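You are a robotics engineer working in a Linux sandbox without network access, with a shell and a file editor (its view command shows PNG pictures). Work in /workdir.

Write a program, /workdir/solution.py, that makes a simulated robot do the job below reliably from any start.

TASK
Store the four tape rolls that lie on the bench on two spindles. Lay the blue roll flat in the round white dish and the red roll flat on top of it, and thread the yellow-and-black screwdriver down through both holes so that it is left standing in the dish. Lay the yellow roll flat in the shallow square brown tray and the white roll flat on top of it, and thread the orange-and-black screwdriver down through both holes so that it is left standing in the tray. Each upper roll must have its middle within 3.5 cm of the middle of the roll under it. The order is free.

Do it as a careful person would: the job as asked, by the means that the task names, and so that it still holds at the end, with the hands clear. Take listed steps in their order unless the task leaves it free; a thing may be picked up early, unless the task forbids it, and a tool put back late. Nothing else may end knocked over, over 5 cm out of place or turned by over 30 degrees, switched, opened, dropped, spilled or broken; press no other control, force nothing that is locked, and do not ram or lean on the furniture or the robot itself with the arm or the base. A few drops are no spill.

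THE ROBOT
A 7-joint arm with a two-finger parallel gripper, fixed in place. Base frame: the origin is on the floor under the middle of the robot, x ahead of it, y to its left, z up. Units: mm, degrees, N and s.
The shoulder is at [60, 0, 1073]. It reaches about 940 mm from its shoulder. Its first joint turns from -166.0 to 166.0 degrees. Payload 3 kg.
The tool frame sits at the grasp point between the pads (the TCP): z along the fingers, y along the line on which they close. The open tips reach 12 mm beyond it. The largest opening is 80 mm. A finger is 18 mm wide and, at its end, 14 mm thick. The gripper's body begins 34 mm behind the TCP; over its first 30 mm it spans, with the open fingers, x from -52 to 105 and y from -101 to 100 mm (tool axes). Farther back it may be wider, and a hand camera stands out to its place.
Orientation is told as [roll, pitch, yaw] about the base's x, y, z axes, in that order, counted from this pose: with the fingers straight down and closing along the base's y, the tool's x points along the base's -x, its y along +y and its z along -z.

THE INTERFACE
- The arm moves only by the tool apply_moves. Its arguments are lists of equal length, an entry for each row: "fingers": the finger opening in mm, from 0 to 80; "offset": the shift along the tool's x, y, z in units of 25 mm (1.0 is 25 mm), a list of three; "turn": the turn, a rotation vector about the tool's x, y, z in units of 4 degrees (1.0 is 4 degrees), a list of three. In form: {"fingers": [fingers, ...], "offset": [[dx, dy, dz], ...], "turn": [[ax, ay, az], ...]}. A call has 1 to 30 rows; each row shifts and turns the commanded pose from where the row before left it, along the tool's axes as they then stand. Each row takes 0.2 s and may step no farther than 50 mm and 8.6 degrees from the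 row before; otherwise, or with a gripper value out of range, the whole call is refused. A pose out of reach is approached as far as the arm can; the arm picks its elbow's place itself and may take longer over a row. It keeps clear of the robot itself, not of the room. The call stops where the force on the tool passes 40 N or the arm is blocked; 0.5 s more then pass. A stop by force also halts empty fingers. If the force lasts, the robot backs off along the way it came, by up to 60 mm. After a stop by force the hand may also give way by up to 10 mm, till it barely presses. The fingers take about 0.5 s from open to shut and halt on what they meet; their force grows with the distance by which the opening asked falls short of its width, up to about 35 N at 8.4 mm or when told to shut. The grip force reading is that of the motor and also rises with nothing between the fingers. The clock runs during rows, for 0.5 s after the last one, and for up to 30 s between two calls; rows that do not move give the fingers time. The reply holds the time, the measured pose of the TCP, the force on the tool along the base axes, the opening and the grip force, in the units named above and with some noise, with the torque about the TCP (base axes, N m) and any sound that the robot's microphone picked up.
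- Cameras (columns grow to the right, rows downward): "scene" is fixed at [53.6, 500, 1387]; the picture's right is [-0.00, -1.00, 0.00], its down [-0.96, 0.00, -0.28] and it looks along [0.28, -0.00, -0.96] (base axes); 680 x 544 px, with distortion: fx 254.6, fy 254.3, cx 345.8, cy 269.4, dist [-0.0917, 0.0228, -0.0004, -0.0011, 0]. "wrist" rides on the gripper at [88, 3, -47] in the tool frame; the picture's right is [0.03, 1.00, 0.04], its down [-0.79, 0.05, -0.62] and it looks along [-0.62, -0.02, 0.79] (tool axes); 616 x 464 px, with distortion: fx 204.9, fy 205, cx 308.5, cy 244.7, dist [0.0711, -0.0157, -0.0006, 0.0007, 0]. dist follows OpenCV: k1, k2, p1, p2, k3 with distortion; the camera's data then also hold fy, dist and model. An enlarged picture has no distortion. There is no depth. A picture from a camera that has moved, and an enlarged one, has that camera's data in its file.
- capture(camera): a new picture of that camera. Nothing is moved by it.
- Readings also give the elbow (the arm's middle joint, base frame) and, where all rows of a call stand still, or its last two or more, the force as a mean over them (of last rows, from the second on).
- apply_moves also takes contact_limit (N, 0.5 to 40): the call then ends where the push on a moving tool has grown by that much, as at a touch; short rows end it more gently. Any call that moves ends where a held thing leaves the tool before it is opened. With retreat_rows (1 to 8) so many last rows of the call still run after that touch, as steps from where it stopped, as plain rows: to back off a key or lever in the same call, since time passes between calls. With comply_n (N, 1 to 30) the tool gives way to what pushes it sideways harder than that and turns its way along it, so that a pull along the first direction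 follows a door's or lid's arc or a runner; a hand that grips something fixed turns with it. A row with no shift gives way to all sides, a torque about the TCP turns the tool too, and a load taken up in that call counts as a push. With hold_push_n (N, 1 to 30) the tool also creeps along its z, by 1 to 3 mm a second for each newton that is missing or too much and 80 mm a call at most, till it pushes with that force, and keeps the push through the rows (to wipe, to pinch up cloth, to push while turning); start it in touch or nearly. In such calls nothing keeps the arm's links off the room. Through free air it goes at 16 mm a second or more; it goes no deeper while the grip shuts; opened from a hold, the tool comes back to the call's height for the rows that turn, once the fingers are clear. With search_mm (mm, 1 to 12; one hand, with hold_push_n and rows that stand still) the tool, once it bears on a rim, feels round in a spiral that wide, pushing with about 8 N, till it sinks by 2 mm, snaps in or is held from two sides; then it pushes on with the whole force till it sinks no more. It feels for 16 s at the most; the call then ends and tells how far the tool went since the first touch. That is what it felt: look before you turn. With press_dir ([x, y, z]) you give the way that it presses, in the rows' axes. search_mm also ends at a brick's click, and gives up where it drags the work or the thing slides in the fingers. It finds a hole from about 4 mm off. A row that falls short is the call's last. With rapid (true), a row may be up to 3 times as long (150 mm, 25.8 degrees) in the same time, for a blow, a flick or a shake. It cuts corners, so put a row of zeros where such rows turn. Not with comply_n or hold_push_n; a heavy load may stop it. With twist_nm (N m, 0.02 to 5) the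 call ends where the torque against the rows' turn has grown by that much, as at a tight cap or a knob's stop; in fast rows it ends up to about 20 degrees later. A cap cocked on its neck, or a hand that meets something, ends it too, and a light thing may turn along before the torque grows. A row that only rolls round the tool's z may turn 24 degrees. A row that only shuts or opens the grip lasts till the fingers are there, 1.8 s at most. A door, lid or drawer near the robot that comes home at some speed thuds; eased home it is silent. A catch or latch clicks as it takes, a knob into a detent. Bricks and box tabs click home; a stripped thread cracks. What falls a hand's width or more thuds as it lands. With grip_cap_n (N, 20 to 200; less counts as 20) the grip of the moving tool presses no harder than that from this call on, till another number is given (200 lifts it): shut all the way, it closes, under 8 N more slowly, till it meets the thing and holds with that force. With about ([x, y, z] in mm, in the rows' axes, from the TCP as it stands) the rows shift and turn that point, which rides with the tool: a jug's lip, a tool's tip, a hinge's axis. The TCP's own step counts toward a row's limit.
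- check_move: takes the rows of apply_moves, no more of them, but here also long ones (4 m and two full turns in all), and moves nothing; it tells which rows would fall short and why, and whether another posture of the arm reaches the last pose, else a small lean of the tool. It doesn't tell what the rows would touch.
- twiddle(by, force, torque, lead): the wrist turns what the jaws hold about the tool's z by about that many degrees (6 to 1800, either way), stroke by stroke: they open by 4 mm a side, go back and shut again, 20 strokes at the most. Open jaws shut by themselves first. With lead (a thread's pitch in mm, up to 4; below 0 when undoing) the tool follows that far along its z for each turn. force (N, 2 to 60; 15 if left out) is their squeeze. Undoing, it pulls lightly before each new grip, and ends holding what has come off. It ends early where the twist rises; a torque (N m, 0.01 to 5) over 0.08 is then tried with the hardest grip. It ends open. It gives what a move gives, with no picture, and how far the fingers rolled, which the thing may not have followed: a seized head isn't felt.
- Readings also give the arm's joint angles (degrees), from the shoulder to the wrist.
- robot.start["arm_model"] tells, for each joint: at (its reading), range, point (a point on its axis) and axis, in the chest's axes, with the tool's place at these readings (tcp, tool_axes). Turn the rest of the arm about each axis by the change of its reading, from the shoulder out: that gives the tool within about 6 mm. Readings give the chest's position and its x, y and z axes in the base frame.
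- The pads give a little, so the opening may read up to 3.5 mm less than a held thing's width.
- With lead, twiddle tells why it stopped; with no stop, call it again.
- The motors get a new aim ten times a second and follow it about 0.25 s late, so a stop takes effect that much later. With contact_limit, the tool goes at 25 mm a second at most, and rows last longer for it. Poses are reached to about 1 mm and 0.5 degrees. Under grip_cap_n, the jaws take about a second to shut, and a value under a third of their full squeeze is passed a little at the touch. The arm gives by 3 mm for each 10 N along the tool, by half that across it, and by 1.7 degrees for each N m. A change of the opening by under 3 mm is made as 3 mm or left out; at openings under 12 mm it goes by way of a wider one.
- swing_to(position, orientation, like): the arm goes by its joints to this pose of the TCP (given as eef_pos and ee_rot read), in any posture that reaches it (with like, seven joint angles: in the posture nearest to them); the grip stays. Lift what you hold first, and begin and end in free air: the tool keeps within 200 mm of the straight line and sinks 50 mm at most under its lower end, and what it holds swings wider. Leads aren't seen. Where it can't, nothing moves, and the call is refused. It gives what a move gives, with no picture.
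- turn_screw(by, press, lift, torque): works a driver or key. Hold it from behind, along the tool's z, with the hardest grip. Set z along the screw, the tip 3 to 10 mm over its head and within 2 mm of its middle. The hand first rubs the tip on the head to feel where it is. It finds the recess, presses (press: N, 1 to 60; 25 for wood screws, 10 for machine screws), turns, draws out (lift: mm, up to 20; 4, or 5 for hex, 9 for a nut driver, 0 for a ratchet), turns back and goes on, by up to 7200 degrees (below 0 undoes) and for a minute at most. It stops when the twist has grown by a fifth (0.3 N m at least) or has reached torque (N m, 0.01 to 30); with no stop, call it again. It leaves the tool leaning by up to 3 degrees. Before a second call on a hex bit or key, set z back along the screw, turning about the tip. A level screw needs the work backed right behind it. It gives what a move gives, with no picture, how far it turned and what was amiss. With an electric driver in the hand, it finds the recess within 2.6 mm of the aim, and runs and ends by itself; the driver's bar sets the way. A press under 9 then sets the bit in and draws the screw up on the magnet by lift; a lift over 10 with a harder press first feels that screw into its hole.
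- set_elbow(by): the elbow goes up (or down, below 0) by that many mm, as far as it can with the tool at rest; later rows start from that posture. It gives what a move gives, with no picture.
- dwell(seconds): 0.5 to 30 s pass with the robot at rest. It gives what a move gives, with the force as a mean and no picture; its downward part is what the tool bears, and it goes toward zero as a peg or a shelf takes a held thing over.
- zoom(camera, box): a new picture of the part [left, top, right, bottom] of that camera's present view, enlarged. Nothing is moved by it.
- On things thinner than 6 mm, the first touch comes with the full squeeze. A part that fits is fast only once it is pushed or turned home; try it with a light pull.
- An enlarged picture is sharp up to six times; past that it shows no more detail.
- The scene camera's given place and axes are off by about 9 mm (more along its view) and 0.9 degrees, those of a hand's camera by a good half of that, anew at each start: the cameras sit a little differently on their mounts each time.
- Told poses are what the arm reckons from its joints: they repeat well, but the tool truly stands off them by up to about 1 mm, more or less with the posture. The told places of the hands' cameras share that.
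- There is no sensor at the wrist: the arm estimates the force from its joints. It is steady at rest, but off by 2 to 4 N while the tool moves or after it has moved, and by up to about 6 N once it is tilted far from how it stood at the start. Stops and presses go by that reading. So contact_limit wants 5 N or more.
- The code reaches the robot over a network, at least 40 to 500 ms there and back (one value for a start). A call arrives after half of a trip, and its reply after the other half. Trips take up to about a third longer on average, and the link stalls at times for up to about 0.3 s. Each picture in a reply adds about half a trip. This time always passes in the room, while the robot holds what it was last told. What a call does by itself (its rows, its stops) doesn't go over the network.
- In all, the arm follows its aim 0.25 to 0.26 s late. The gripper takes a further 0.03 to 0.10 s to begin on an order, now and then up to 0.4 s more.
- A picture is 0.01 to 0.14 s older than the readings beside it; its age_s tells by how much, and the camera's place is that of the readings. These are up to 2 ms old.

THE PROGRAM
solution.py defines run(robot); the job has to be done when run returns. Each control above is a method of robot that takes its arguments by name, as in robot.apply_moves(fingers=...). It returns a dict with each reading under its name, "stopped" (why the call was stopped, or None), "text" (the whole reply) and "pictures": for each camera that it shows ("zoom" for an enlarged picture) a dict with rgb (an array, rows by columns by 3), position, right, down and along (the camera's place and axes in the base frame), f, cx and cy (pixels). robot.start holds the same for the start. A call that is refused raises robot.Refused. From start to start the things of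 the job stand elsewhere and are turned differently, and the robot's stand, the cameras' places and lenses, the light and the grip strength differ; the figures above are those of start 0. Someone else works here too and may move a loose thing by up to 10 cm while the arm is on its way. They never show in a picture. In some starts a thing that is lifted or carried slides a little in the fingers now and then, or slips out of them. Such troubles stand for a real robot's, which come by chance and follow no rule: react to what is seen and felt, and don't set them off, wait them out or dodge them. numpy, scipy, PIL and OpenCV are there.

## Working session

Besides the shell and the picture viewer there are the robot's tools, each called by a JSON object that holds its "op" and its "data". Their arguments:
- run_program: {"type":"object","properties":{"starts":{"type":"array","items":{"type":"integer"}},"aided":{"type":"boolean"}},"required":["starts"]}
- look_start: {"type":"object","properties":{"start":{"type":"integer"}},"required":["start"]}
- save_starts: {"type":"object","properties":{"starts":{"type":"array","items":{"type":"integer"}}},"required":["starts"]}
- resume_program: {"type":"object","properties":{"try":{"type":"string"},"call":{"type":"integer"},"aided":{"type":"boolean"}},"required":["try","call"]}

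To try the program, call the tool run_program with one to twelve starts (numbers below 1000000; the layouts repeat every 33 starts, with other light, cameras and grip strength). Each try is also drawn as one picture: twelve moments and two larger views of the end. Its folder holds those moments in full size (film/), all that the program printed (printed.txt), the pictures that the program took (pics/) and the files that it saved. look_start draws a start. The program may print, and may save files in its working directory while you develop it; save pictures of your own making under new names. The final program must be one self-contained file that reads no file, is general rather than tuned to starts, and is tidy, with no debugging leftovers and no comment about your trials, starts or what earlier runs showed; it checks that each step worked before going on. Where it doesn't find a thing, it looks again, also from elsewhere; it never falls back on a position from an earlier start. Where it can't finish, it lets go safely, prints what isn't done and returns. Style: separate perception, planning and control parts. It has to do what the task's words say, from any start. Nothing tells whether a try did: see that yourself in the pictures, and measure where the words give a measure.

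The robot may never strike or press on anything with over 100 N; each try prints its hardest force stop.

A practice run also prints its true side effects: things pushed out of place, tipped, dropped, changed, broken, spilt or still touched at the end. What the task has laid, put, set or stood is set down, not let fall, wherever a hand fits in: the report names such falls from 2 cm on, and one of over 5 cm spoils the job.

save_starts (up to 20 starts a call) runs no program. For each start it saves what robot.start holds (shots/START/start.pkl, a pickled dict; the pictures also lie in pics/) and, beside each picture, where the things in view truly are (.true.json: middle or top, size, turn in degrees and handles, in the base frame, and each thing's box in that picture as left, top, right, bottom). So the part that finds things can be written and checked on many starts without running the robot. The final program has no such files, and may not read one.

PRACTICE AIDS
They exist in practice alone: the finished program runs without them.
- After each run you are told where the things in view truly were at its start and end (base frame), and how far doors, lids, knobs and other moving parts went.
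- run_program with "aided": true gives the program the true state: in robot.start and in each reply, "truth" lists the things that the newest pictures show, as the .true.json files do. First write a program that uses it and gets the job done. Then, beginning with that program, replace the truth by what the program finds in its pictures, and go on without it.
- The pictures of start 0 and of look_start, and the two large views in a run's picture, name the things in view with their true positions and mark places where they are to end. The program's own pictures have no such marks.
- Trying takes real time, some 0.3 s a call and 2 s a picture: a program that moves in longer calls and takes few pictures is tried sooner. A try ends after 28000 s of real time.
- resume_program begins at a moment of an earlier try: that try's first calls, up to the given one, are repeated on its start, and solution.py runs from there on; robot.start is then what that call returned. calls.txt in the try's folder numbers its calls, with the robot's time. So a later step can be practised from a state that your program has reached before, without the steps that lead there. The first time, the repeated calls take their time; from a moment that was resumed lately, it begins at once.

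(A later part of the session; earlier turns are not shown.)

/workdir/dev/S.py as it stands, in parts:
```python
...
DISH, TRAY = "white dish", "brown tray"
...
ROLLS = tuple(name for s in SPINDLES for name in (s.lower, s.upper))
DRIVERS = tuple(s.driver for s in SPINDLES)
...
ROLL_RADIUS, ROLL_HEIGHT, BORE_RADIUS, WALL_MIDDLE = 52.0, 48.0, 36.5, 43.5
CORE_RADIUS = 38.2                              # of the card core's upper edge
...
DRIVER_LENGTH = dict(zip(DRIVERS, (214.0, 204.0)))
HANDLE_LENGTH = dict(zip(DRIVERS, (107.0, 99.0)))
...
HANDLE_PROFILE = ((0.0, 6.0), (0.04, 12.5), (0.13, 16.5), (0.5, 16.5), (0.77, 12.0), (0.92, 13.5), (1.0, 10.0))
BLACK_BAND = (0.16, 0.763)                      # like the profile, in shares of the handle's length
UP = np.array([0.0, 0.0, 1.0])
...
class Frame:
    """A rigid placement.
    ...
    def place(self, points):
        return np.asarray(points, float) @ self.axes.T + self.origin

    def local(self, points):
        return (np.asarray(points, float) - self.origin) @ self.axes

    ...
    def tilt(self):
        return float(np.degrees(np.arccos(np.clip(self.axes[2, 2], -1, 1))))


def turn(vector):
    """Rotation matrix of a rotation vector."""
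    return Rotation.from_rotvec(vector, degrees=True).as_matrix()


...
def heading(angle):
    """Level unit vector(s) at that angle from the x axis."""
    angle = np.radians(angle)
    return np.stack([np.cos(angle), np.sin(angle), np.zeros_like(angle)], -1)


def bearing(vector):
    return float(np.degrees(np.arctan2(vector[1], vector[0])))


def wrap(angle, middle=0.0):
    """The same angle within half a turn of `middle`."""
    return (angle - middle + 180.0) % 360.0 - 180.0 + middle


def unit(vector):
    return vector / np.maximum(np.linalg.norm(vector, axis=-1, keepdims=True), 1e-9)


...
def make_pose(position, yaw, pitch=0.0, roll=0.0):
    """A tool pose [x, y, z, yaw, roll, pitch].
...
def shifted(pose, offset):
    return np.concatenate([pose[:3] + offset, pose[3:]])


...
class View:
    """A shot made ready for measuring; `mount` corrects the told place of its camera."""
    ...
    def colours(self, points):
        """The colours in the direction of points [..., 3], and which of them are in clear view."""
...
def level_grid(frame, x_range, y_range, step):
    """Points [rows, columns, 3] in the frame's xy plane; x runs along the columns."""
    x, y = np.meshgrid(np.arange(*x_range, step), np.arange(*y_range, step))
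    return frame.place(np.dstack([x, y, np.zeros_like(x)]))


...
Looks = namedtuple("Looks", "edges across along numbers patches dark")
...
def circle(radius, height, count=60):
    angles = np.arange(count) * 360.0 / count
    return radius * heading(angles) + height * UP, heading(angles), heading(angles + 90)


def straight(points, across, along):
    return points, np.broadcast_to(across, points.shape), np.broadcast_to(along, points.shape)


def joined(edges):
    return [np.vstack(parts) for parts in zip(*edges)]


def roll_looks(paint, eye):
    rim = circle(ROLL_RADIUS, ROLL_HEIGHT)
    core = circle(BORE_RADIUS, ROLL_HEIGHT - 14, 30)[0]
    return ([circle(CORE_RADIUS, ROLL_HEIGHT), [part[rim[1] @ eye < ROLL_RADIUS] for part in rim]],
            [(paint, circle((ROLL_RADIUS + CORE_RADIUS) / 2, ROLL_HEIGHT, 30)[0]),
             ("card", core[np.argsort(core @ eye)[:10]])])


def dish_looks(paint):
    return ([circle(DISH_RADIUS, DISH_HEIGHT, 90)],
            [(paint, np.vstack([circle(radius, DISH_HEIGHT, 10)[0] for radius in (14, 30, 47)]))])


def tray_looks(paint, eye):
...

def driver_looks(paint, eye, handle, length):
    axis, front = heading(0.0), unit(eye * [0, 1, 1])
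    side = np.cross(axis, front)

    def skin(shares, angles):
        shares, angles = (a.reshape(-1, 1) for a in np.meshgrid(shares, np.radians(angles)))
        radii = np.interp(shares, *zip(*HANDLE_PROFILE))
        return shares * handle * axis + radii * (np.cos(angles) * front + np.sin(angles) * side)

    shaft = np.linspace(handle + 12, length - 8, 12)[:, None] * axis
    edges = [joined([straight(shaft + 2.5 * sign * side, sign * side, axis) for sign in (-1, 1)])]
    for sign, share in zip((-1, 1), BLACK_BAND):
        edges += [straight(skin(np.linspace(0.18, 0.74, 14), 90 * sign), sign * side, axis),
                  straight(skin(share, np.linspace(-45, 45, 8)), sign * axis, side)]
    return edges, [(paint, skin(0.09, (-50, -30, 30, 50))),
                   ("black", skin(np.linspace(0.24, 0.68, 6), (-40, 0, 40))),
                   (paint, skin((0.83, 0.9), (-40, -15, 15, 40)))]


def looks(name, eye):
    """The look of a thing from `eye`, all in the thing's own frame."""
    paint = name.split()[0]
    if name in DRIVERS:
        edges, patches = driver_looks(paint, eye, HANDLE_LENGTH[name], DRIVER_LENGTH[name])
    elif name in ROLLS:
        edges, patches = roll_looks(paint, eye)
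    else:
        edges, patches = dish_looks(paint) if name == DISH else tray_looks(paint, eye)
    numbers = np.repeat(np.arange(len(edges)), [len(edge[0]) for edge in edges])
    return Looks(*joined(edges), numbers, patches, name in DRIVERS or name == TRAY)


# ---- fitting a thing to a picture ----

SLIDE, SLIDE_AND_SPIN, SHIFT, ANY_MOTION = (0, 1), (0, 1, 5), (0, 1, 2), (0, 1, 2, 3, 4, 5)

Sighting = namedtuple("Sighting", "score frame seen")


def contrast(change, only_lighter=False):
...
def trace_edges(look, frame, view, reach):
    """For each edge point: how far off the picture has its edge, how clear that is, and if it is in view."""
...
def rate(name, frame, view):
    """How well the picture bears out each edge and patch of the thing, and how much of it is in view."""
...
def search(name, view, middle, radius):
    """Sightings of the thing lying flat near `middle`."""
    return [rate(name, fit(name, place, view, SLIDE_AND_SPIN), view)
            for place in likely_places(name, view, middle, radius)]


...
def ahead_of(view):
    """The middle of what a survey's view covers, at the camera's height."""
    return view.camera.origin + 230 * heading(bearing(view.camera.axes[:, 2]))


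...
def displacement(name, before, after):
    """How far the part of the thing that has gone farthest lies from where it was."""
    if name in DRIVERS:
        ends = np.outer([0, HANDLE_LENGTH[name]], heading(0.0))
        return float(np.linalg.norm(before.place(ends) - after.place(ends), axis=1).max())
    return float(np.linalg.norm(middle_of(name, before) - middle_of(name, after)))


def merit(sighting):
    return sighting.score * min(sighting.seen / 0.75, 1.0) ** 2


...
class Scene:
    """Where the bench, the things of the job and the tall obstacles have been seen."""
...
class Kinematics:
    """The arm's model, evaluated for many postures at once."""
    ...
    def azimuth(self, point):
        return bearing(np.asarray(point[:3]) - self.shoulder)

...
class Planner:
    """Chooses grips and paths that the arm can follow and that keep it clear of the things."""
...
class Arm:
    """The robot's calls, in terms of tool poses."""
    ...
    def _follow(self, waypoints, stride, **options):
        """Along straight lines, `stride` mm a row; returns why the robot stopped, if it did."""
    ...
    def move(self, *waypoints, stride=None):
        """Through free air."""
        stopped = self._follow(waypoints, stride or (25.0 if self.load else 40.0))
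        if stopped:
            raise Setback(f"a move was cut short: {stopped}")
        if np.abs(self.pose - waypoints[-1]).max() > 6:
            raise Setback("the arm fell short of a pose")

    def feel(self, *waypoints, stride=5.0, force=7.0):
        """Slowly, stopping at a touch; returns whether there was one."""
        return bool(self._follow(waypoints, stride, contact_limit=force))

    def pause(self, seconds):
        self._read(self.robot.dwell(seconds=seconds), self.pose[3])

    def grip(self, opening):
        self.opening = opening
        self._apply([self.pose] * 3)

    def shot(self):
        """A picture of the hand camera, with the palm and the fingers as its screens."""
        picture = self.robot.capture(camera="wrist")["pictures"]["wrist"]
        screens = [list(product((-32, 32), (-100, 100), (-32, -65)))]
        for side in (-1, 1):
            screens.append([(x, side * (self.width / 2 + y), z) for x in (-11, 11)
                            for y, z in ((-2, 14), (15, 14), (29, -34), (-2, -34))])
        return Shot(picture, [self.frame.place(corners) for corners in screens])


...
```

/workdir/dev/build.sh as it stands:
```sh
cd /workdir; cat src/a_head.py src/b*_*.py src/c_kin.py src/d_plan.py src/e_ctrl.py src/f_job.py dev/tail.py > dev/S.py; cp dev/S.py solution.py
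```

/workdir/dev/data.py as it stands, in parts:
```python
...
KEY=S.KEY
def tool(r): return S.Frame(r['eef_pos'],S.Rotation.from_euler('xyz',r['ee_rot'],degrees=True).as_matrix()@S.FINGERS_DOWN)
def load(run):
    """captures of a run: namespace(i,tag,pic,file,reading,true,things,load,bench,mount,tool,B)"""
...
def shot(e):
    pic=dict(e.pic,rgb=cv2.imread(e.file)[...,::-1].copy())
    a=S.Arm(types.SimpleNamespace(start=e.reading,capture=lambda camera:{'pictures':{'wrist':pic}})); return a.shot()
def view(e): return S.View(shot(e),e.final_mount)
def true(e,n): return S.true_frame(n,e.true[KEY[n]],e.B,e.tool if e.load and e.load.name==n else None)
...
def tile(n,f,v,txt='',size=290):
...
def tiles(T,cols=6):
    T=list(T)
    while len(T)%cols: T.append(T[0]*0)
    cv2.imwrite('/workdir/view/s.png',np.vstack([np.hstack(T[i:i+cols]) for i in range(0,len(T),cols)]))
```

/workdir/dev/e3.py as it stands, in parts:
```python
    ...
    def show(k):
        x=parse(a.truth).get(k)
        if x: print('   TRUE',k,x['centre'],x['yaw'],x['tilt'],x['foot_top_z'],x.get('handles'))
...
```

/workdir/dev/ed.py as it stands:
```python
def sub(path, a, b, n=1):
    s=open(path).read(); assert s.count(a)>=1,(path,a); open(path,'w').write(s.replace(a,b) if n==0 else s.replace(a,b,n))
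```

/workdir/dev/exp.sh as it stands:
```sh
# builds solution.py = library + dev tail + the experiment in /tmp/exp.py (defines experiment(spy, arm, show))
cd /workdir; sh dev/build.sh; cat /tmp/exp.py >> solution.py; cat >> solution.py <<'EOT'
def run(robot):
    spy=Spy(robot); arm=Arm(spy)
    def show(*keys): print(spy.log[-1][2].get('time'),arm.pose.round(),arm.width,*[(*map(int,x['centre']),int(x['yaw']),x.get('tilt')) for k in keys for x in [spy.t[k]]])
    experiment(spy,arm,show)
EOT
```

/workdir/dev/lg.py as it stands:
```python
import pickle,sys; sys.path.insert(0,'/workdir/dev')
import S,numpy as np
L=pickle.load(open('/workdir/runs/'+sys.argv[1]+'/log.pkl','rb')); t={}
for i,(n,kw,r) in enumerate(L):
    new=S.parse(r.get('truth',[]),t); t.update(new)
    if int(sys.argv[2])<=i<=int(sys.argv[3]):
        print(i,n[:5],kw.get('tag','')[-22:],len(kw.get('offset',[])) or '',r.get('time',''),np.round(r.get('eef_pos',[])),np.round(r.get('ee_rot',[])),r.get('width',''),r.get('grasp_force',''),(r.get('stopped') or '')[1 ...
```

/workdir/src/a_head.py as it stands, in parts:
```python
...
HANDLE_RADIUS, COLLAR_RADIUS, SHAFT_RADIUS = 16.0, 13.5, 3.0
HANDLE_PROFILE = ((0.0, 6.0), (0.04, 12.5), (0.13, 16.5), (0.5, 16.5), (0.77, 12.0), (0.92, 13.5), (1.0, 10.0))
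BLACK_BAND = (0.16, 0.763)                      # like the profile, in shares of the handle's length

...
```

View /workdir/runs/013_start5/film.png

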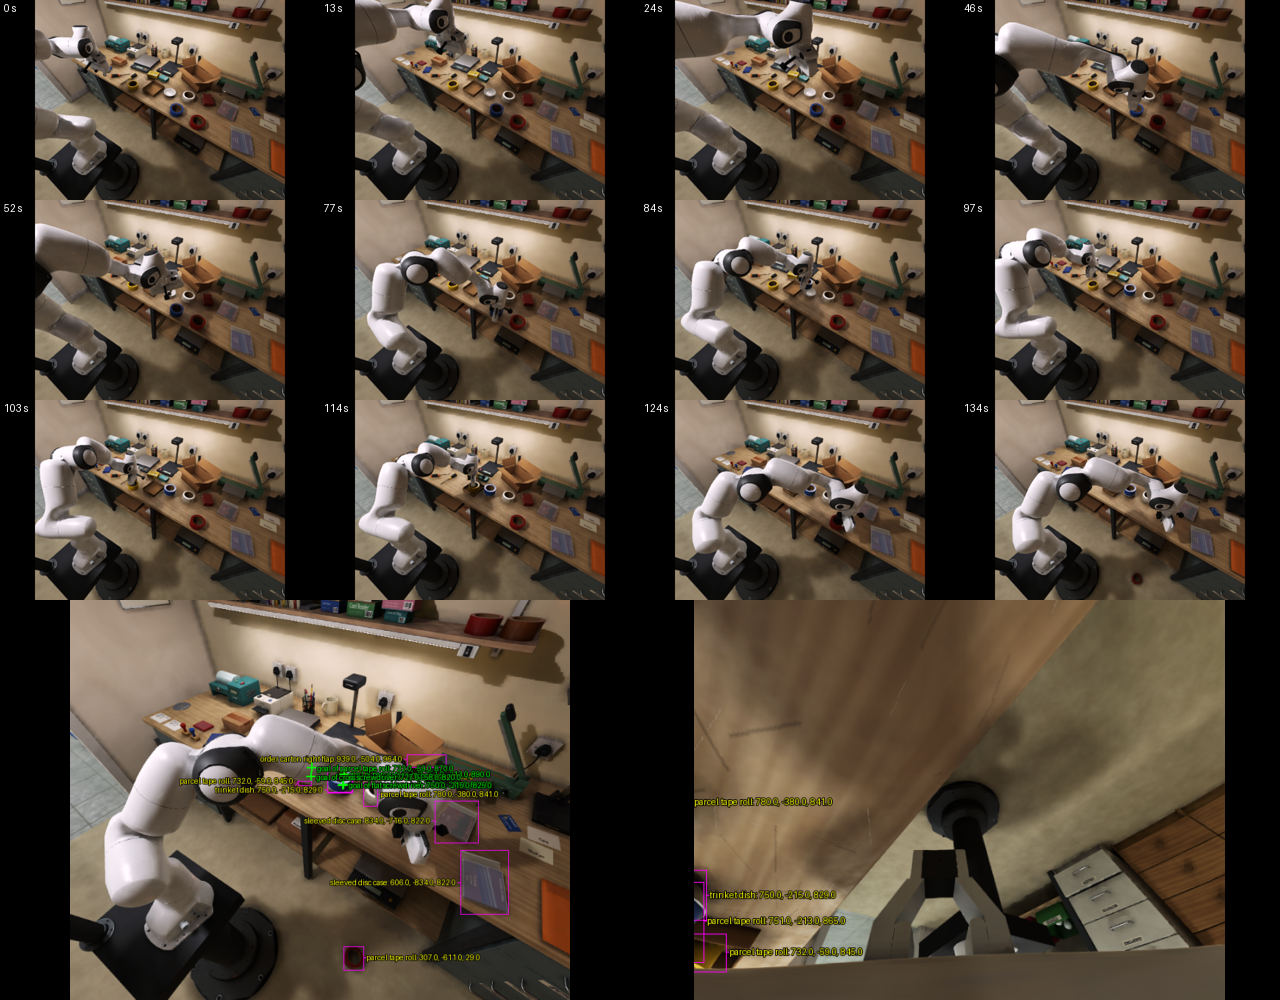

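```bash
cd /workdir && cat > /tmp/t.py <<'EOF'
import sys; sys.path.insert(0,'dev')
from data import *
T=[]
for run in sorted(glob.glob('runs/012*')):
    L=load(run); B=L[-1].bench
    st=[e for e in L if '_visit' in e.tag][::4]
    c=np.mean([true(L[0],n).origin for n in S.THINGS if KEY[n] in L[0].true],0); F=S.Frame([c[0],c[1],B],S.turn([0,0,S.bearing(c)-90]))
    g=S.level_grid(F,(-760,760),(-330,330),2.)[::-1]
    acc=np.zeros(g.shape); W=np.zeros(g.shape[:2])
    for e in st:
        v=view(e); rgb,cl=v.colours(g); w=cl/np.linalg.norm(g-v.camera.origin,axis=2); m=w>W; acc[m]=rgb[m]; W[m]=w[m]
    im=acc[...,::-1].astype(np.uint8).copy()
    for p in F.local(np.load(run+'/tall.npy')): cv2.circle(im,(int((p[0]+760)/2),int((330-p[1])/2)),1,(255,0,0) if p[2]<130 else (0,255,0) if p[2]<210 else (0,0,255),-1)
    cv2.putText(im,run[9:],(2,14),0,.5,(255,255,255)); T.append(im)
tiles(T,2)
EOF
python3 /tmp/t.py; cp /tmp/t.py dev/ortho.py
```

```text
(no output)
```

View /workdir/view/s.png

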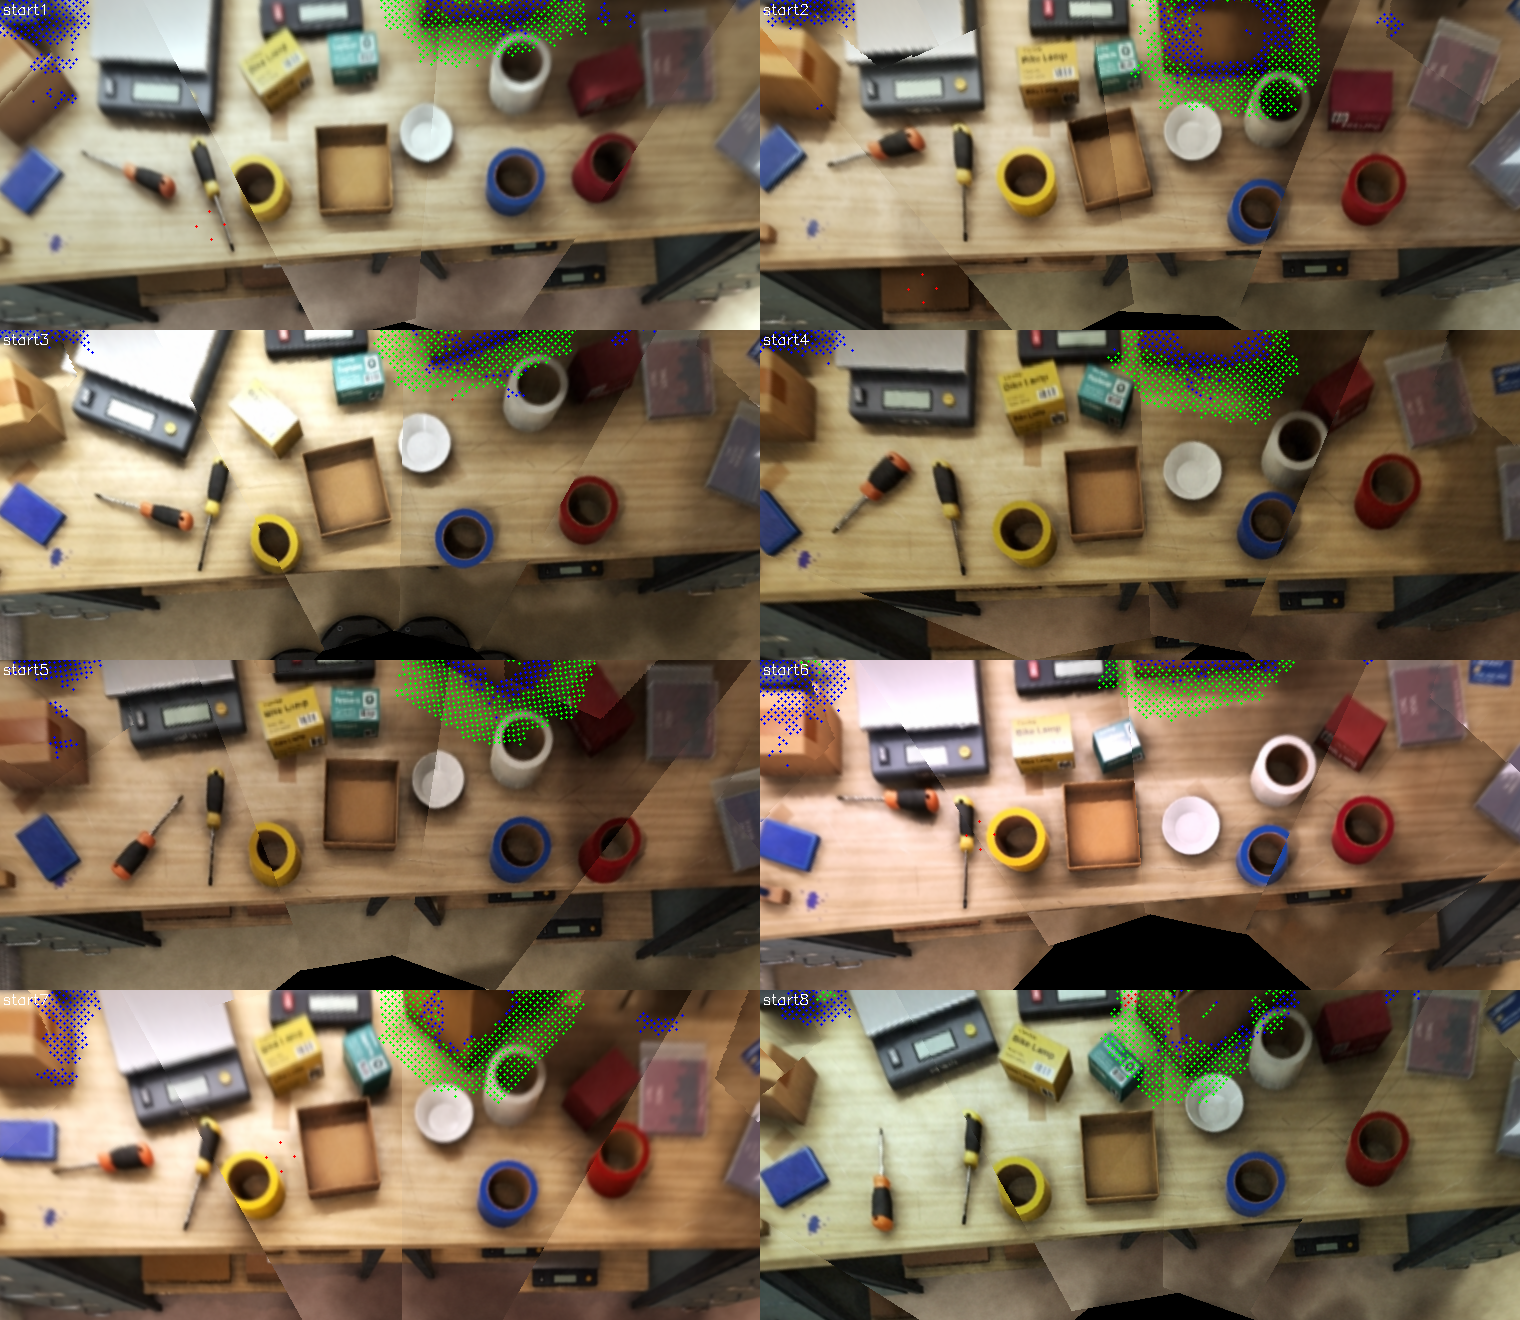

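```bash
cd /workdir && cat > /tmp/exp.py <<'EOF'
def experiment(spy,arm,show):
    arm.opening=38.0; c=np.array(spy.t['red']['centre'],float); yaw=75
    g=make_pose(c+10*UP+43.5*heading(yaw-90),yaw)
    arm.move(shifted(g,45*UP)); arm.feel(g); arm.grip(0); show('red')
    print(arm._follow([shifted(arm.pose,81*UP)],18)); show('red'); arm.pause(1.5); show('red')
EOF
sh dev/exp.sh
```

```text
(no output)
```

{"op": "resume_program", "data": {"try": "012_start5", "call": 72, "aided": true}}

```text
start 5: the program ran to its end; ended at 135 s after 5 calls; force stops 0; side effects: tape x20 was dropped, not set down; parcel tape roll was let fall 5 cm into its place; picture: runs/014_start5/film.png
truly, at the start (base frame, mm): parcel tape roll middle [593.0, -352.0, 841.0], turned 157.0 degrees; trinket dish middle [750.0, -215.0, 829.0], turned -7.0 degrees; parcel tape roll middle [567.0, -528.0, 841.0], turned -172.0 degrees; flat screwdriver middle [722.0, 237.0, 832.0], turned 169.0 degrees; trinket dish top [750.0, -215.0, 825.0], turned -7.0 degrees; parcel tape roll middle [650.0, 123.0, 841.0], turned 67.0 degrees; brown tray top [727.0, -58.0, 820.0], turned 170.0 degrees; parcel tape roll middle [780.0, -380.0, 841.0], turned -163.0 degrees; cross screwdriver middle [727.0, 359.0, 832.0], turned -44.0 degrees
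truly, at the end (base frame, mm): parcel tape roll middle [751.0, -213.0, 865.0], turned 154.0 degrees; trinket dish middle [750.0, -215.0, 829.0], turned -7.0 degrees; parcel tape roll middle [626.0, -546.0, 841.0], turned -172.0 degrees; parcel tape roll middle [732.0, -59.0, 845.0], turned 86.0 degrees; parcel tape roll middle [780.0, -380.0, 841.0], turned -163.0 degrees; cross screwdriver middle [727.0, 359.0, 832.0], turned -44.0 degrees; door chime box middle [832.0, -536.0, 837.0], turned -154.0 degrees; sleeved disc case middle [834.0, -716.0, 822.0], turned -98.0 degrees; sleeved disc case middle [606.0, -834.0, 822.0], turned -82.0 degrees; order carton front flap middle [920.0, -301.0, 954.0], turned to 163.3 degrees (shut 0.0, open 170.0)
truly, parts that move: order carton front flap turns from 0 (shut) to 170 (open) degrees: 163.3 at the start, 163.3 to 163.3 on the way, 163.3 at the end; order carton right flap turns from 0 (shut) to 170 (open) degrees: 142.1 at the start, 142.1 to 142.1 on the way, 142.1 at the end; barcode scanner power switch turns from -10 (shut) to 10 (open) degrees: -10 at the start, -10 to -10 on the way, -10 at the end; postal scale tare button slides from 0 (shut) to 3 (open) mm: -0 at the start, -0 to -0 on the way, -0 at the end; postal scale power switch turns from -10 (shut) to 10 (open) degrees: -10 at the start, -10 to -10 on the way, -10 at the end
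130.2 [ 609. -539.  851.   75.   -0.    0.] 16.4 (567, -528, 841, -172, 0)
stopped in row 5: the held thing left the tool; the commanded pose is now the measured one
132.1 [ 609. -539.  933.   75.   -0.    0.] 0.0 (626, -546, 841, -173, 0)
134.4 [ 609. -539.  933.   75.   -0.    0.] 0.0 (626, -546, 841, -172, 0)
```

```bash
cd /workdir
cat >> dev/data.py <<'EOF'
def world(run,i):
    """planner as it stood after call i (beliefs from the next capture)"""
    L=pickle.load(open(run+'/log.pkl','rb')); st=L[0][2]; E=load(run); e=([e for e in E if e.i>i] or E[-1:])[0]
    r=[rep for n,kw,rep in L[:i+1] if 'eef_pos' in rep][-1]
    arm=S.Arm(types.SimpleNamespace(start=r)); k=S.Kinematics(st); arm.pose[3]=S.wrap(arm.pose[3],k.azimuth(arm.pose)+45)
    sc=S.Scene(st['pictures']['scene']['position'],e.bench); sc.things=dict(e.things); sc.mount=e.mount; sc.tall=S.cKDTree(np.load(run+'/tall.npy'))
    sc.roomy_places=[true(E[0],n).origin for n in S.ROLLS if KEY[n] in E[0].true]
    if e.load and 2<r['width']<36 and r['grasp_force']>5: arm.load=e.load
    S.OUT=sys.stdout
    return S.Planner(k,sc,arm),e
EOF
cat > /tmp/t.py <<'EOF'
import sys; sys.path.insert(0,'dev')
from data import *
for run,i,n in(('runs/012_start6',64,'yellow roll'),('runs/012_start8',56,'yellow roll'),('runs/012_start4',147,S.DRIVERS[1])):
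    P,e=world(run,i); print(run,P.arm.pose.round(),P.arm.joints,P.scene.things[n].origin.round(),P.scene.things[n].tilt(),true(e,n).origin, P.scene.bench)
EOF
python3 /tmp/t.py; grep -h 'seen yellow roll' runs/012_start[68]/dev.txt | head -12 | cut -c1-120;  grep -h 'seen orange' runs/012_start4/dev.txt | cut -c1-140; grep -h 'seen yellow s' runs/012_start8/dev.txt | cut -c1-140
```

```text
runs/012_start6 [506. 306. 958. 160.   0.  -0.] [136.7 -55.6 -91.5 122.4 -60.4  71.4 -86.7] [269. 569. 819.] 8.537736462515939e-07 [269. 569. 819.] 819.437528630117
runs/012_start8 [631. 380. 927. 200.  -0.  24.] [ 152.4  -61.7 -104.9  107.3  -88.4   55.5 -117.7] [281. 573. 824.] 0.0 [281. 574. 823.] 823.601178466683
runs/012_start4 [ 563.   22. 1211.    3.    0.   -3.] [ 91.8 -46.3 -62.6 109.3 -41.2  92.2  31.8] [304. 858. 843.] 2.100000000000205 [306.23970747 855.56932697 843.        ] 827.4766460979049
16  seen yellow roll 0.91 0.80 [261. 568. 821.] err [-8.1 -1.4  1.7] tilt 0.0/0
24  seen yellow roll 0.94 1.00 [263. 565. 820.] err [-6.4 -4.3  0.9] tilt 0.0/0
49  seen yellow roll 0.94 1.00 [269. 569. 819.] err [-0.3 -0.3  0.4] tilt 0.0/0
69  seen yellow roll 0.77 1.00 [269. 569. 819.] err [-0.2 -0.3  0.4] tilt 0.0/0
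71  seen yellow roll 0.74 0.80 [269. 568. 819.] err [-0.2 -1.   0.4] tilt 0.0/0
82  seen yellow roll 0.88 1.00 [399. 477. 823.] err [ 0.8 -0.7 -0.1] tilt 0.0/0
116  seen yellow roll 0.93 0.65 [399. 477. 823.] err [ 0.5 -0.7 -0.1] tilt 0.0/0
8  seen yellow roll 0.92 1.00 [283. 573. 828.] err [ 1.7 -1.2  5.2] tilt 0.0/0
24  seen yellow roll 0.96 1.00 [282. 571. 827.] err [ 0.8 -3.1  3.9] tilt 0.0/0
48  seen yellow roll 0.96 1.00 [281. 573. 824.] err [-0.1 -1.3  0.6] tilt 0.0/0
16  seen orange screwdriver 0.51 1.00 [306. 865. 849.] err [-0.8  8.1  5.5] tip [-1.6  0.8  5.5]
40  seen orange screwdriver 0.51 1.00 [304. 858. 843.] err [-2.6  1.2  0.5] tip [-3.2 -5.   0.5]
8  seen yellow screwdriver 0.58 1.00 [328. 744. 844.] err [-0.6 -1.5  5.2] tip [ 1.6 -4.6  5.2]
24  seen yellow screwdriver 0.61 1.00 [327. 743. 843.] err [-1.6 -3.3  3.9] tip [-0.1 -5.4  3.9]
48  seen yellow screwdriver 0.58 1.00 [326. 745. 840.] err [-2.1 -0.5  0.6] tip [-0.7 -2.5  0.6]
```

```bash
cd /workdir && cat > /tmp/t.py <<'EOF'
import sys; sys.path.insert(0,'dev')
from data import *
T=[]; sy,so=S.DRIVERS
for s,n,ii in((2,sy,(121,123,165)),(4,sy,(122,124)),(7,sy,(122,124)),(2,so,(158,)),(1,'red roll',(144,)),(3,S.TRAY,(142,))):
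    L={e.i:e for e in load('runs/012_start%d'%s)}
    f=None
    for i in ii:
        f=L[i].things.get(n,f); T.append(tile(n,f,view(L[i]),'%d:%d'%(s,i),300))
L=load('runs/012_start6')
for e in [e for e in L if '_visit' in e.tag][::4]:
    v=view(e); f=true(e,so)
    if S.rate(so,f,v).seen>.9: T.append(tile(so,f,v,'6:%d'%e.i,300))
tiles(T,5)
EOF
python3 /tmp/t.py
```

```text
(no output)
```

View /workdir/view/s.png

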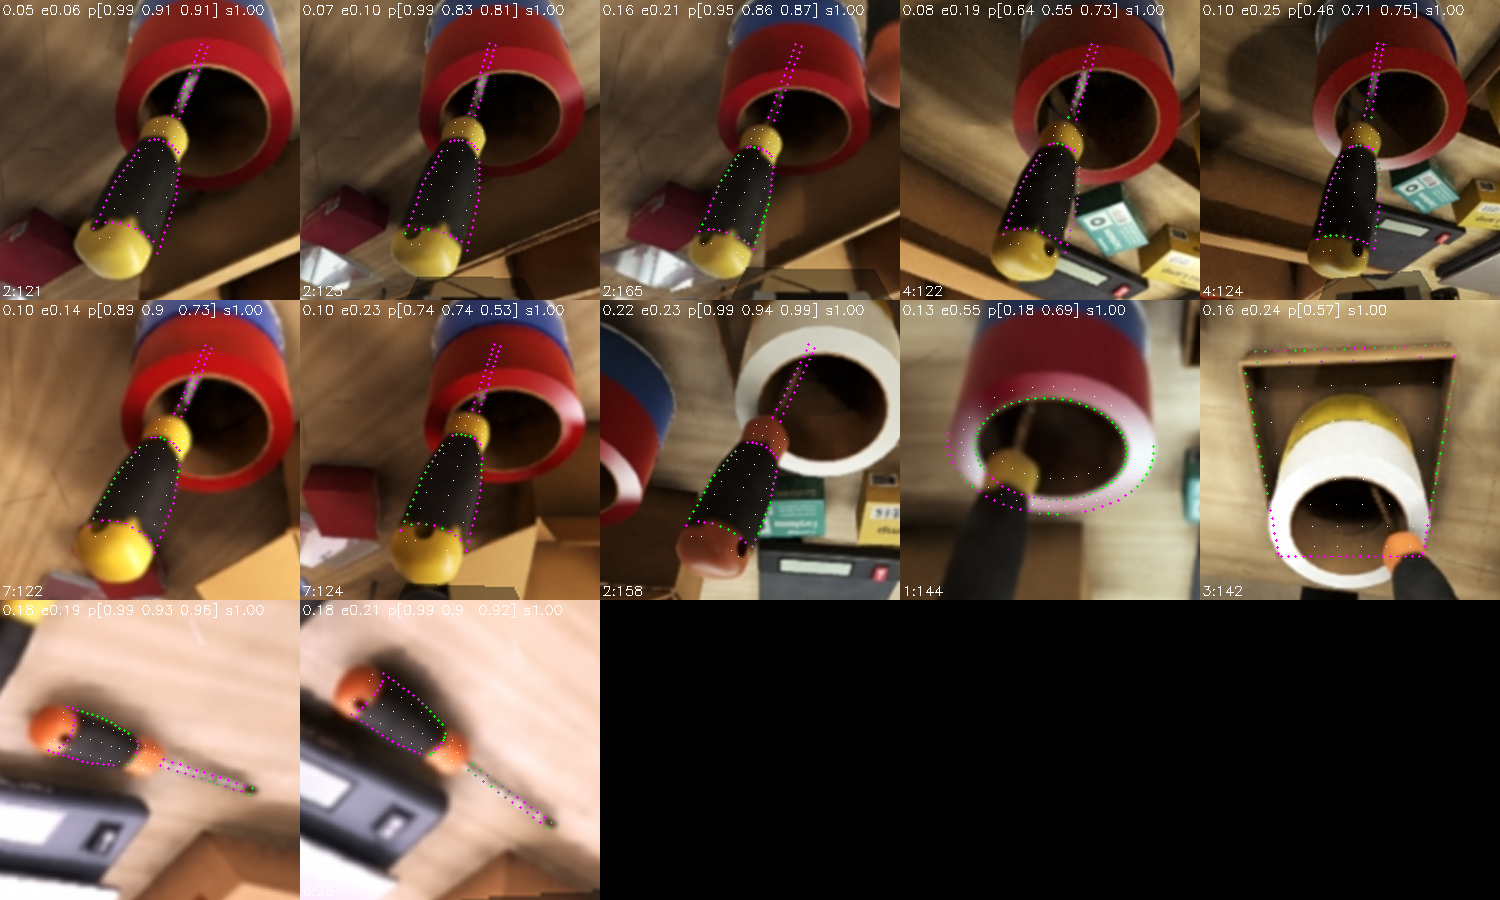

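```bash
cd /workdir
cat > /tmp/t.py <<'EOF'
import sys; sys.path.insert(0,'dev')
from data import *
T=[]
for s,ii in((2,(49,64,95)),(4,(79,)),(5,(49,185))):
    L={e.i:e for e in load('runs/012_start%d'%s)}
    for i in ii: e=L[i]; T.append(tile(e.load.name,e.tool@e.load.frame,view(e),'%d:%d'%(s,i),300))
for s in (1,2,4,7):
    e=[e for e in load('runs/012_start%d'%s) if e.load and e.load.name in S.DRIVERS][-1]; T.append(tile(e.load.name,e.tool@e.load.frame,view(e),'%d:%d'%(s,e.i),300))
tiles(T,5)
EOF
python3 /tmp/t.py
```

```text
(no output)
```

View /workdir/view/s.png

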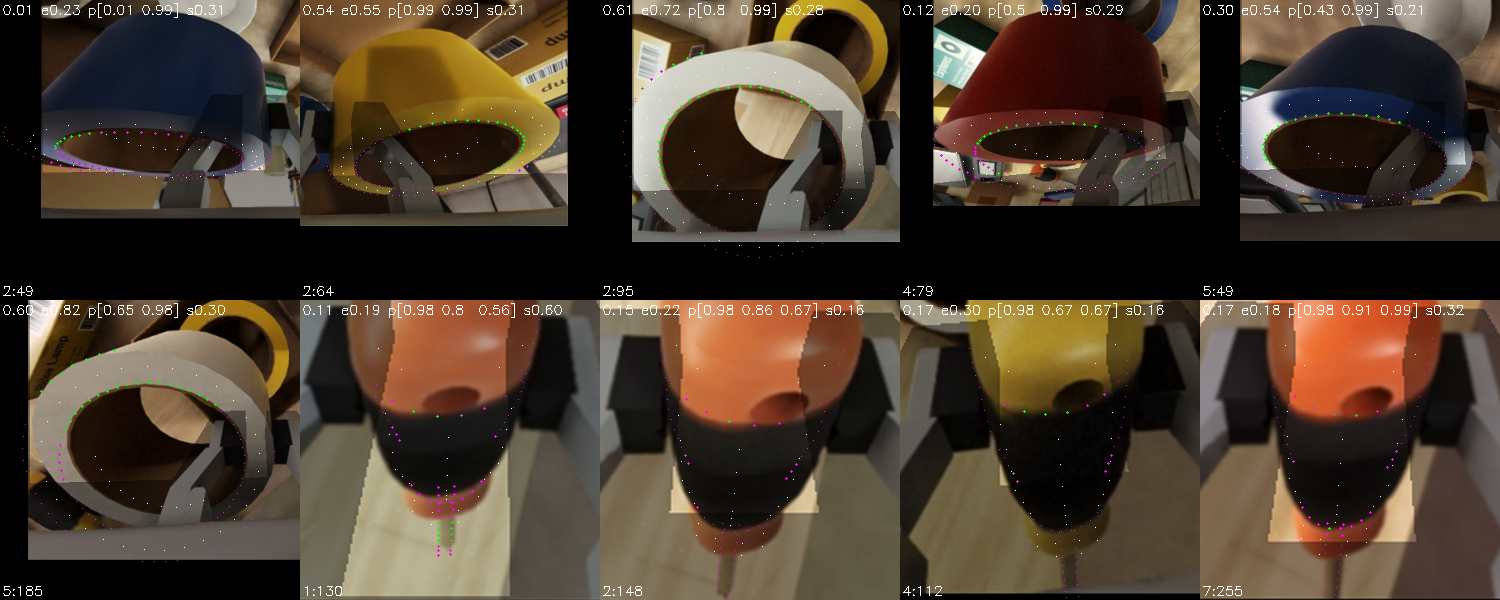

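```bash
cd /workdir && python3 - <<'EOF'
import sys; sys.path.insert(0,'dev')
from ed import sub
s=open('src/b2_shapes.py').read()
a=s.index('def roll_looks'); b=s.index('def dish_looks')
s=s[:a]+'''def part_of(edge, chosen):
    return [part[chosen] for part in edge]


def roll_looks(paint, eye, held):
    core, rim, foot = circle(CORE_RADIUS, ROLL_HEIGHT), circle(ROLL_RADIUS, ROLL_HEIGHT), circle(ROLL_RADIUS, 0)
    near = rim[1] @ eye > ROLL_RADIUS
    wall = circle(ROLL_RADIUS, ROLL_HEIGHT - 14)[0][rim[1] @ eye > ROLL_RADIUS + eye[2] / 8]
    if held:
        return [part_of(core, core[1] @ eye > 0), part_of(foot, near), part_of(rim, rim[1] @ eye > -15)], []
    face = circle((ROLL_RADIUS + CORE_RADIUS) / 2, ROLL_HEIGHT, 30)[0]
    bore = circle(BORE_RADIUS, ROLL_HEIGHT - 14, 30)[0]
    return ([core, part_of(rim, ~near)],
            [(paint, face if paint == "white" else np.vstack([face, wall])), ("card", bore[np.argsort(bore @ eye)[:10]])])


'''+s[b:]
a=s.index('def driver_looks'); b=s.index('# ---- fitting')
s=s[:a]+'''def driver_looks(paint, eye, handle, length):
    axis, front = heading(0.0), unit(eye * [0, 1, 1])
    side = np.cross(axis, front)

    def skin(shares, angles):
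        shares, angles = (a.reshape(-1, 1) for a in np.meshgrid(shares, np.radians(angles)))
        radii = np.interp(shares, *zip(*HANDLE_PROFILE))
        return shares * handle * axis + radii * (np.cos(angles) * front + np.sin(angles) * side)

    edges = []
    for sign, border, (share, radius) in zip((-1, 1), BLACK_BAND, CAPS):
        ray = unit(share * handle * axis - eye)
        ahead = sign * unit(axis - ray[0] * ray)
        ball = Frame(share * handle * axis, np.column_stack([ahead, side, ray]))
        points, across, along = part_of(circle(radius, 0, 24), np.arange(-6, 7))
        edges += [(ball.place(points), -across @ ball.axes.T, along @ ball.axes.T),
                  straight(skin(border, np.linspace(-35, 35, 8)), sign * axis, side)]
    shaft = np.linspace(handle + 12, length - 8, 10)[:, None] * axis
    edges.append(joined([straight(points, sign * side, axis) for sign in (-1, 1)
                         for points in (skin(np.linspace(0.2, 0.72, 14), 90 * sign), shaft + 2.5 * sign * side)]))
    return edges, [(paint, skin(0.09, (-50, -30, 30, 50))),
                   ("black", skin(np.linspace(0.24, 0.68, 6), (-40, 0, 40))),
                   (paint, skin((0.83, 0.9), (-40, -15, 15, 40)))]


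def looks(name, eye, held=False):
    """The look of a thing from `eye`, all in the thing's own frame."""
    paint = name.split()[0]
    if name in DRIVERS:
        edges, patches = driver_looks(paint, eye, HANDLE_LENGTH[name], DRIVER_LENGTH[name])
    elif name in ROLLS:
        edges, patches = roll_looks(paint, eye, held)
    else:
        edges, patches = dish_looks(paint) if name == DISH else tray_looks(paint, eye)
    numbers = np.repeat(np.arange(len(edges)), [len(edge[0]) for edge in edges])
    return Looks(*joined(edges), numbers, patches, name == TRAY)


'''+s[b:]
open('src/b2_shapes.py','w').write(s)
sub('src/a_head.py',"\nUP = np","CAPS = ((0.15, 16.5), (0.89, 13.5))             # middles and radii of the handle's coloured ends\n\nUP = np")
sub('src/e_ctrl.py','[list(product((-32, 32), (-100, 100), (-32, -65)))]','[[(x, y, z) for y in (-100, 100) for x, z in ((-52, -36), (-18, -33), (18, -35), (30, -50), (-52, -50))]]')
EOF
cp dev/S.py dev/S_old.py; sh dev/build.sh
cat > /tmp/t.py <<'EOF'
import sys; sys.path.insert(0,'dev')
from data import *
# mean offsets of the model's edge points at the true/believed pose, by category; and palm edge angle
import collections
O=collections.defaultdict(list); T=[]
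for run in sorted(glob.glob('runs/01[12]*')):
    L=load(run)
    for e in L:
        for n in S.DRIVERS:
            if KEY[n] not in e.true: continue
            x=e.true[KEY[n]]; cat=None
            if e.load and e.load.name==n: cat='held'; f=e.tool@e.load.frame
            elif x['tilt']<2 and x['centre'][2]<e.B+18:
                f=true(e,n); d=np.linalg.norm(f.place([50,0,0])-e.pic['position'])
                cat='close' if d<200 else 'far' if d<520 and '_visit' in e.tag else None
            if not cat: continue
            v=view(e)
            if cat=='held': v.clear[2:-2,2:-2]=1
            lk=S.looks(n,f.local(v.camera.origin)); o,st,seen=S.trace_edges(lk,f,v,6.)
            if seen.mean()>.7: O[n[0],cat].append((np.where(st>.3,o,np.nan),st))
    e=L[0]; v=view(e); a=np.arange(60,100,.25); g=e.tool.place(S.CAMERA)+100*(np.stack([-np.sin(np.radians(a))[:,None]+0*a[:100],0*a[:,None]+np.linspace(-1,1,100),np.cos(np.radians(a))[:,None]+0*a[:100]],-1)@e.tool.axes.T)
    g+=v.camera.origin-e.tool.place(S.CAMERA); rgb,cl=v.colours(g); im=(rgb*(.5+.5*cl[...,None]))[...,::-1].astype(np.uint8).copy(); im[:,:30]=rgb[:,:30,::-1]; T.append(im); print(e.tool.local(v.camera.origin).round(),end=' ')
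tiles(T,9)
for k in sorted(O):
    o=np.nanmedian([a for a,b in O[k]],0); st=np.mean([b for a,b in O[k]],0); print('\n',k,len(O[k]))
    for j in range(5): m=lk.numbers==j; print('  ',' '.join('%.1f'%x for x in o[m][::1+(j==4)]),'| st %.2f'%st[m].mean())
EOF
python3 /tmp/t.py 2>&1 | grep -v -i warn
```

```text
  o=np.nanmedian([a for a,b in O[k]],0); st=np.mean([b for a,b in O[k]],0); print('\n',k,len(O[k]))
[ 81.   7. -37.] [ 94.   2. -43.] [ 88.  -7. -46.] [ 80.  -5. -39.] [ 96.  -1. -48.] [ 89.  -2. -55.] [ 83.   1. -47.] [100.  -3. -53.] [ 90.  -4. -40.] 
 ('o', 'close') 20
   -0.8 -1.1 -1.1 -0.8 -0.8 -0.4 -0.2 -0.4 -0.8 -1.5 -1.3 -0.8 0.0 | st 0.80
   -1.9 -2.2 -1.9 -1.3 -1.7 -2.2 -2.2 -2.6 | st 0.52
   0.8 0.0 -0.8 -1.1 -1.9 -1.1 -1.5 -1.1 -2.6 -1.9 -0.8 0.4 1.1 | st 0.48
   1.1 0.2 -0.2 0.0 -0.2 0.4 0.8 1.1 | st 0.77
   -0.4 0.4 0.2 0.0 0.4 1.1 1.9 -2.2 -1.9 -2.1 -2.2 -1.1 -0.4 -0.4 -0.4 -0.6 -0.2 0.8 1.5 0.2 -1.5 -0.4 -0.8 0.8 | st 0.87

 ('o', 'far') 7
   2.1 2.2 -0.4 -0.8 0.4 0.8 0.8 0.0 -0.4 -1.5 -1.5 0.0 -2.4 | st 0.69
   nan nan -2.2 -2.4 -1.9 -0.9 -0.9 -2.1 | st 0.40
   0.8 2.1 -1.1 -2.2 -2.2 -3.4 nan -2.2 -3.0 -3.2 -2.6 -1.5 0.0 | st 0.51
   0.9 0.6 0.8 0.4 0.0 0.2 0.4 1.1 | st 0.65
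   0.9 0.0 -0.8 -0.4 -0.4 0.8 0.4 -2.2 -2.2 -2.2 -1.9 3.8 1.1 0.4 0.4 0.4 0.8 1.5 2.2 -2.4 -2.6 -2.6 -2.2 0.0 | st 0.93

 ('o', 'held') 5
   -1.9 -1.1 -1.1 -1.9 -1.9 -1.9 -1.5 -1.5 -1.9 -1.9 -1.9 -1.1 -0.4 | st 0.90
   nan 1.1 0.2 0.0 0.2 -1.1 -2.2 nan | st 0.37
   nan -0.4 -0.4 -0.4 0.4 0.8 0.8 0.4 0.0 0.4 0.6 nan nan | st 0.69
   nan nan -3.0 -4.5 -0.4 -1.5 nan nan | st 0.22
   1.9 1.9 1.1 2.2 1.9 3.0 4.1 nan -4.1 1.3 1.5 0.0 1.9 2.2 1.3 1.1 2.2 3.4 3.8 nan 3.6 -0.6 -0.8 -2.6 | st 0.70

 ('y', 'close') 14
   -0.4 -1.1 -1.5 -1.5 -1.5 -1.5 -1.5 -1.7 -2.2 -2.6 -2.6 -1.9 -1.1 | st 0.89
   0.8 0.4 0.0 0.0 -0.2 0.4 -0.4 -2.1 | st 0.68
   1.1 0.8 0.4 0.8 1.1 1.5 1.1 1.1 0.0 -0.4 -0.4 -0.4 -0.2 | st 0.69
   0.4 -0.4 -0.8 -0.8 -0.8 0.0 0.6 1.9 | st 0.60
   0.4 0.0 0.0 0.0 0.2 1.1 0.9 -0.8 -1.7 -1.9 -1.9 0.0 0.2 0.4 0.2 0.0 0.4 1.1 1.7 0.8 -1.1 -1.1 -0.6 2.1 | st 0.95

 ('y', 'far') 10
   1.5 1.5 0.8 -1.5 -2.4 -3.0 3.4 3.0 0.0 4.9 4.5 0.4 -0.2 | st 0.47
   1.1 0.6 -0.2 1.3 -1.7 5.2 -1.1 1.3 | st 0.42
   -3.8 4.1 4.7 4.5 3.4 4.1 4.5 -1.1 -0.4 -0.8 -3.0 nan 0.0 | st 0.27
   0.4 1.1 1.3 1.3 1.3 1.3 1.3 0.9 | st 0.99
   -1.5 -1.1 -1.3 -1.1 -1.1 -0.8 -0.4 -3.4 -0.4 -0.4 -0.6 0.2 0.4 0.4 0.2 0.2 0.0 0.8 0.6 -0.8 0.4 0.6 0.4 0.6 | st 0.96

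 ('y', 'held') 6
   -1.1 -1.1 -2.1 -2.2 -2.1 -1.9 -1.1 -1.3 -2.6 -2.4 -2.2 -2.6 -0.4 | st 0.75
   3.4 nan 5.6 0.0 1.5 0.4 -0.9 nan | st 0.43
   -5.2 0.0 -0.2 0.4 1.1 1.7 1.5 1.9 1.1 3.8 3.0 1.5 nan | st 0.63
   nan nan -4.5 -1.9 -1.3 nan nan nan | st 0.13
   2.4 2.4 1.7 2.2 1.5 3.4 4.1 nan nan -0.2 -0.6 -0.4 0.4 0.0 -0.6 0.6 1.5 1.9 2.6 nan 2.2 -0.4 -0.4 -2.2 | st 0.75
```

View /workdir/view/s.png

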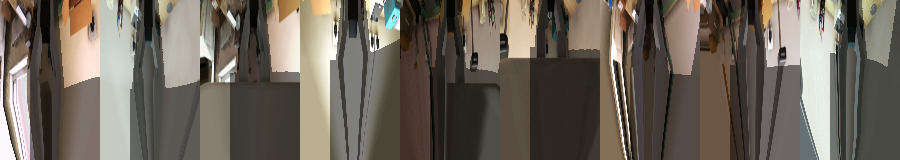

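```bash
cd /workdir && python3 - <<'EOF'
import sys; sys.path.insert(0,'dev')
from ed import sub
sub('src/a_head.py','((0.15, 16.5), (0.89, 13.5))','((0.15, 17.5), (0.89, 13.5))')
sub('src/a_head.py','(0.16, 0.763)','(0.17, 0.763)')
sub('src/a_head.py','(0.5, 16.5), (0.77, 12.0), (0.92, 13.5)','(0.5, 16.7), (0.77, 13.3), (0.92, 13.3)')
sub('src/b2_shapes.py','''skin(np.linspace(0.2, 0.72, 14), 90 * sign)''','''skin(np.linspace(0.2, 0.72, 14), sign * graze)''')
sub('src/b2_shapes.py','''    shaft = np.linspace(handle + 12, length - 8, 10)[:, None] * axis
''','''    shaft = np.linspace(handle + 12, length - 8, 10)[:, None] * axis
    graze = np.degrees(np.arccos(HANDLE_RADIUS / max(eye @ front, HANDLE_RADIUS)))
''')
EOF
sh dev/build.sh
cat > dev/t_drv.py <<'EOF'
import sys,re; sys.path.insert(0,'dev')
from data import *
from multiprocessing import Pool
cv2.setNumThreads(1)
names=S.DRIVERS if sys.argv[1]=='d' else [n for n in S.THINGS if n not in S.DRIVERS]
def one(run):
    L=load(run); H=[float(re.search(r'\[(.*)\]',l).group(1).split()[2]) for l in open(run+'/dev.txt') if ' station ' in l]; o=run[5:]+' '
    for n in names:
        tr=[];fa=[(0,'')]
        for e,h in zip([e for e in L if '_visit' in e.tag][::4],H):
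            v=S.View(shot(e),S.Frame([0,0,0])); m=S.ahead_of(v); m[2]=h
            f=true(e if KEY[n] in e.true else L[-1],n); best=0
            for s in S.search(n,v,m,400):
                d=S.displacement(n,s.frame,f)
                if d<40: best=max(best,S.merit(s))
                else: fa.append((S.merit(s),'%d@%d'%(d,e.i)))
            if best: tr.append(best)
        o+='| %s %s F%.2f %s '%(KEY[n],' '.join('%.2f'%x for x in sorted(tr)[::-1][:3 if n in S.DRIVERS else 1]),max(fa)[0],max(fa)[1] if max(fa)[0]>.2 else '')
    return o
for o in Pool(2).imap(one,sorted(r for a in sys.argv[2:] for r in glob.glob('runs/'+a+'*'))): print(o)
EOF
time python3 dev/t_drv.py d 011 012
```

```text
011_start0 | sy 0.28 0.26 0.18 F0.11  | so 0.46 0.45 0.42 F0.27 108@10 
012_start1 | sy 0.28 0.21 F0.07  | so 0.28 0.23 F0.10  
012_start2 | sy 0.41 0.35 0.26 F0.18  | so 0.40 0.35 F0.19  
012_start3 | sy 0.28 0.26 F0.19  | so 0.48 0.46 F0.20  
012_start4 | sy 0.31 0.27 0.23 F0.10  | so 0.47 F0.24 100@10 
012_start5 | sy 0.34 0.21 F0.12  | so 0.44 0.43 F0.20 102@2 
012_start6 | sy 0.30 0.23 F0.16  | so 0.39 0.26 F0.17  
012_start7 | sy 0.39 0.30 0.28 F0.13  | so 0.30 0.27 F0.16  
012_start8 | sy 0.42 0.41 F0.19  | so 0.49 0.38 0.37 F0.26 103@18 
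real	0m14.606s
user	0m25.174s
sys	0m0.826s
```

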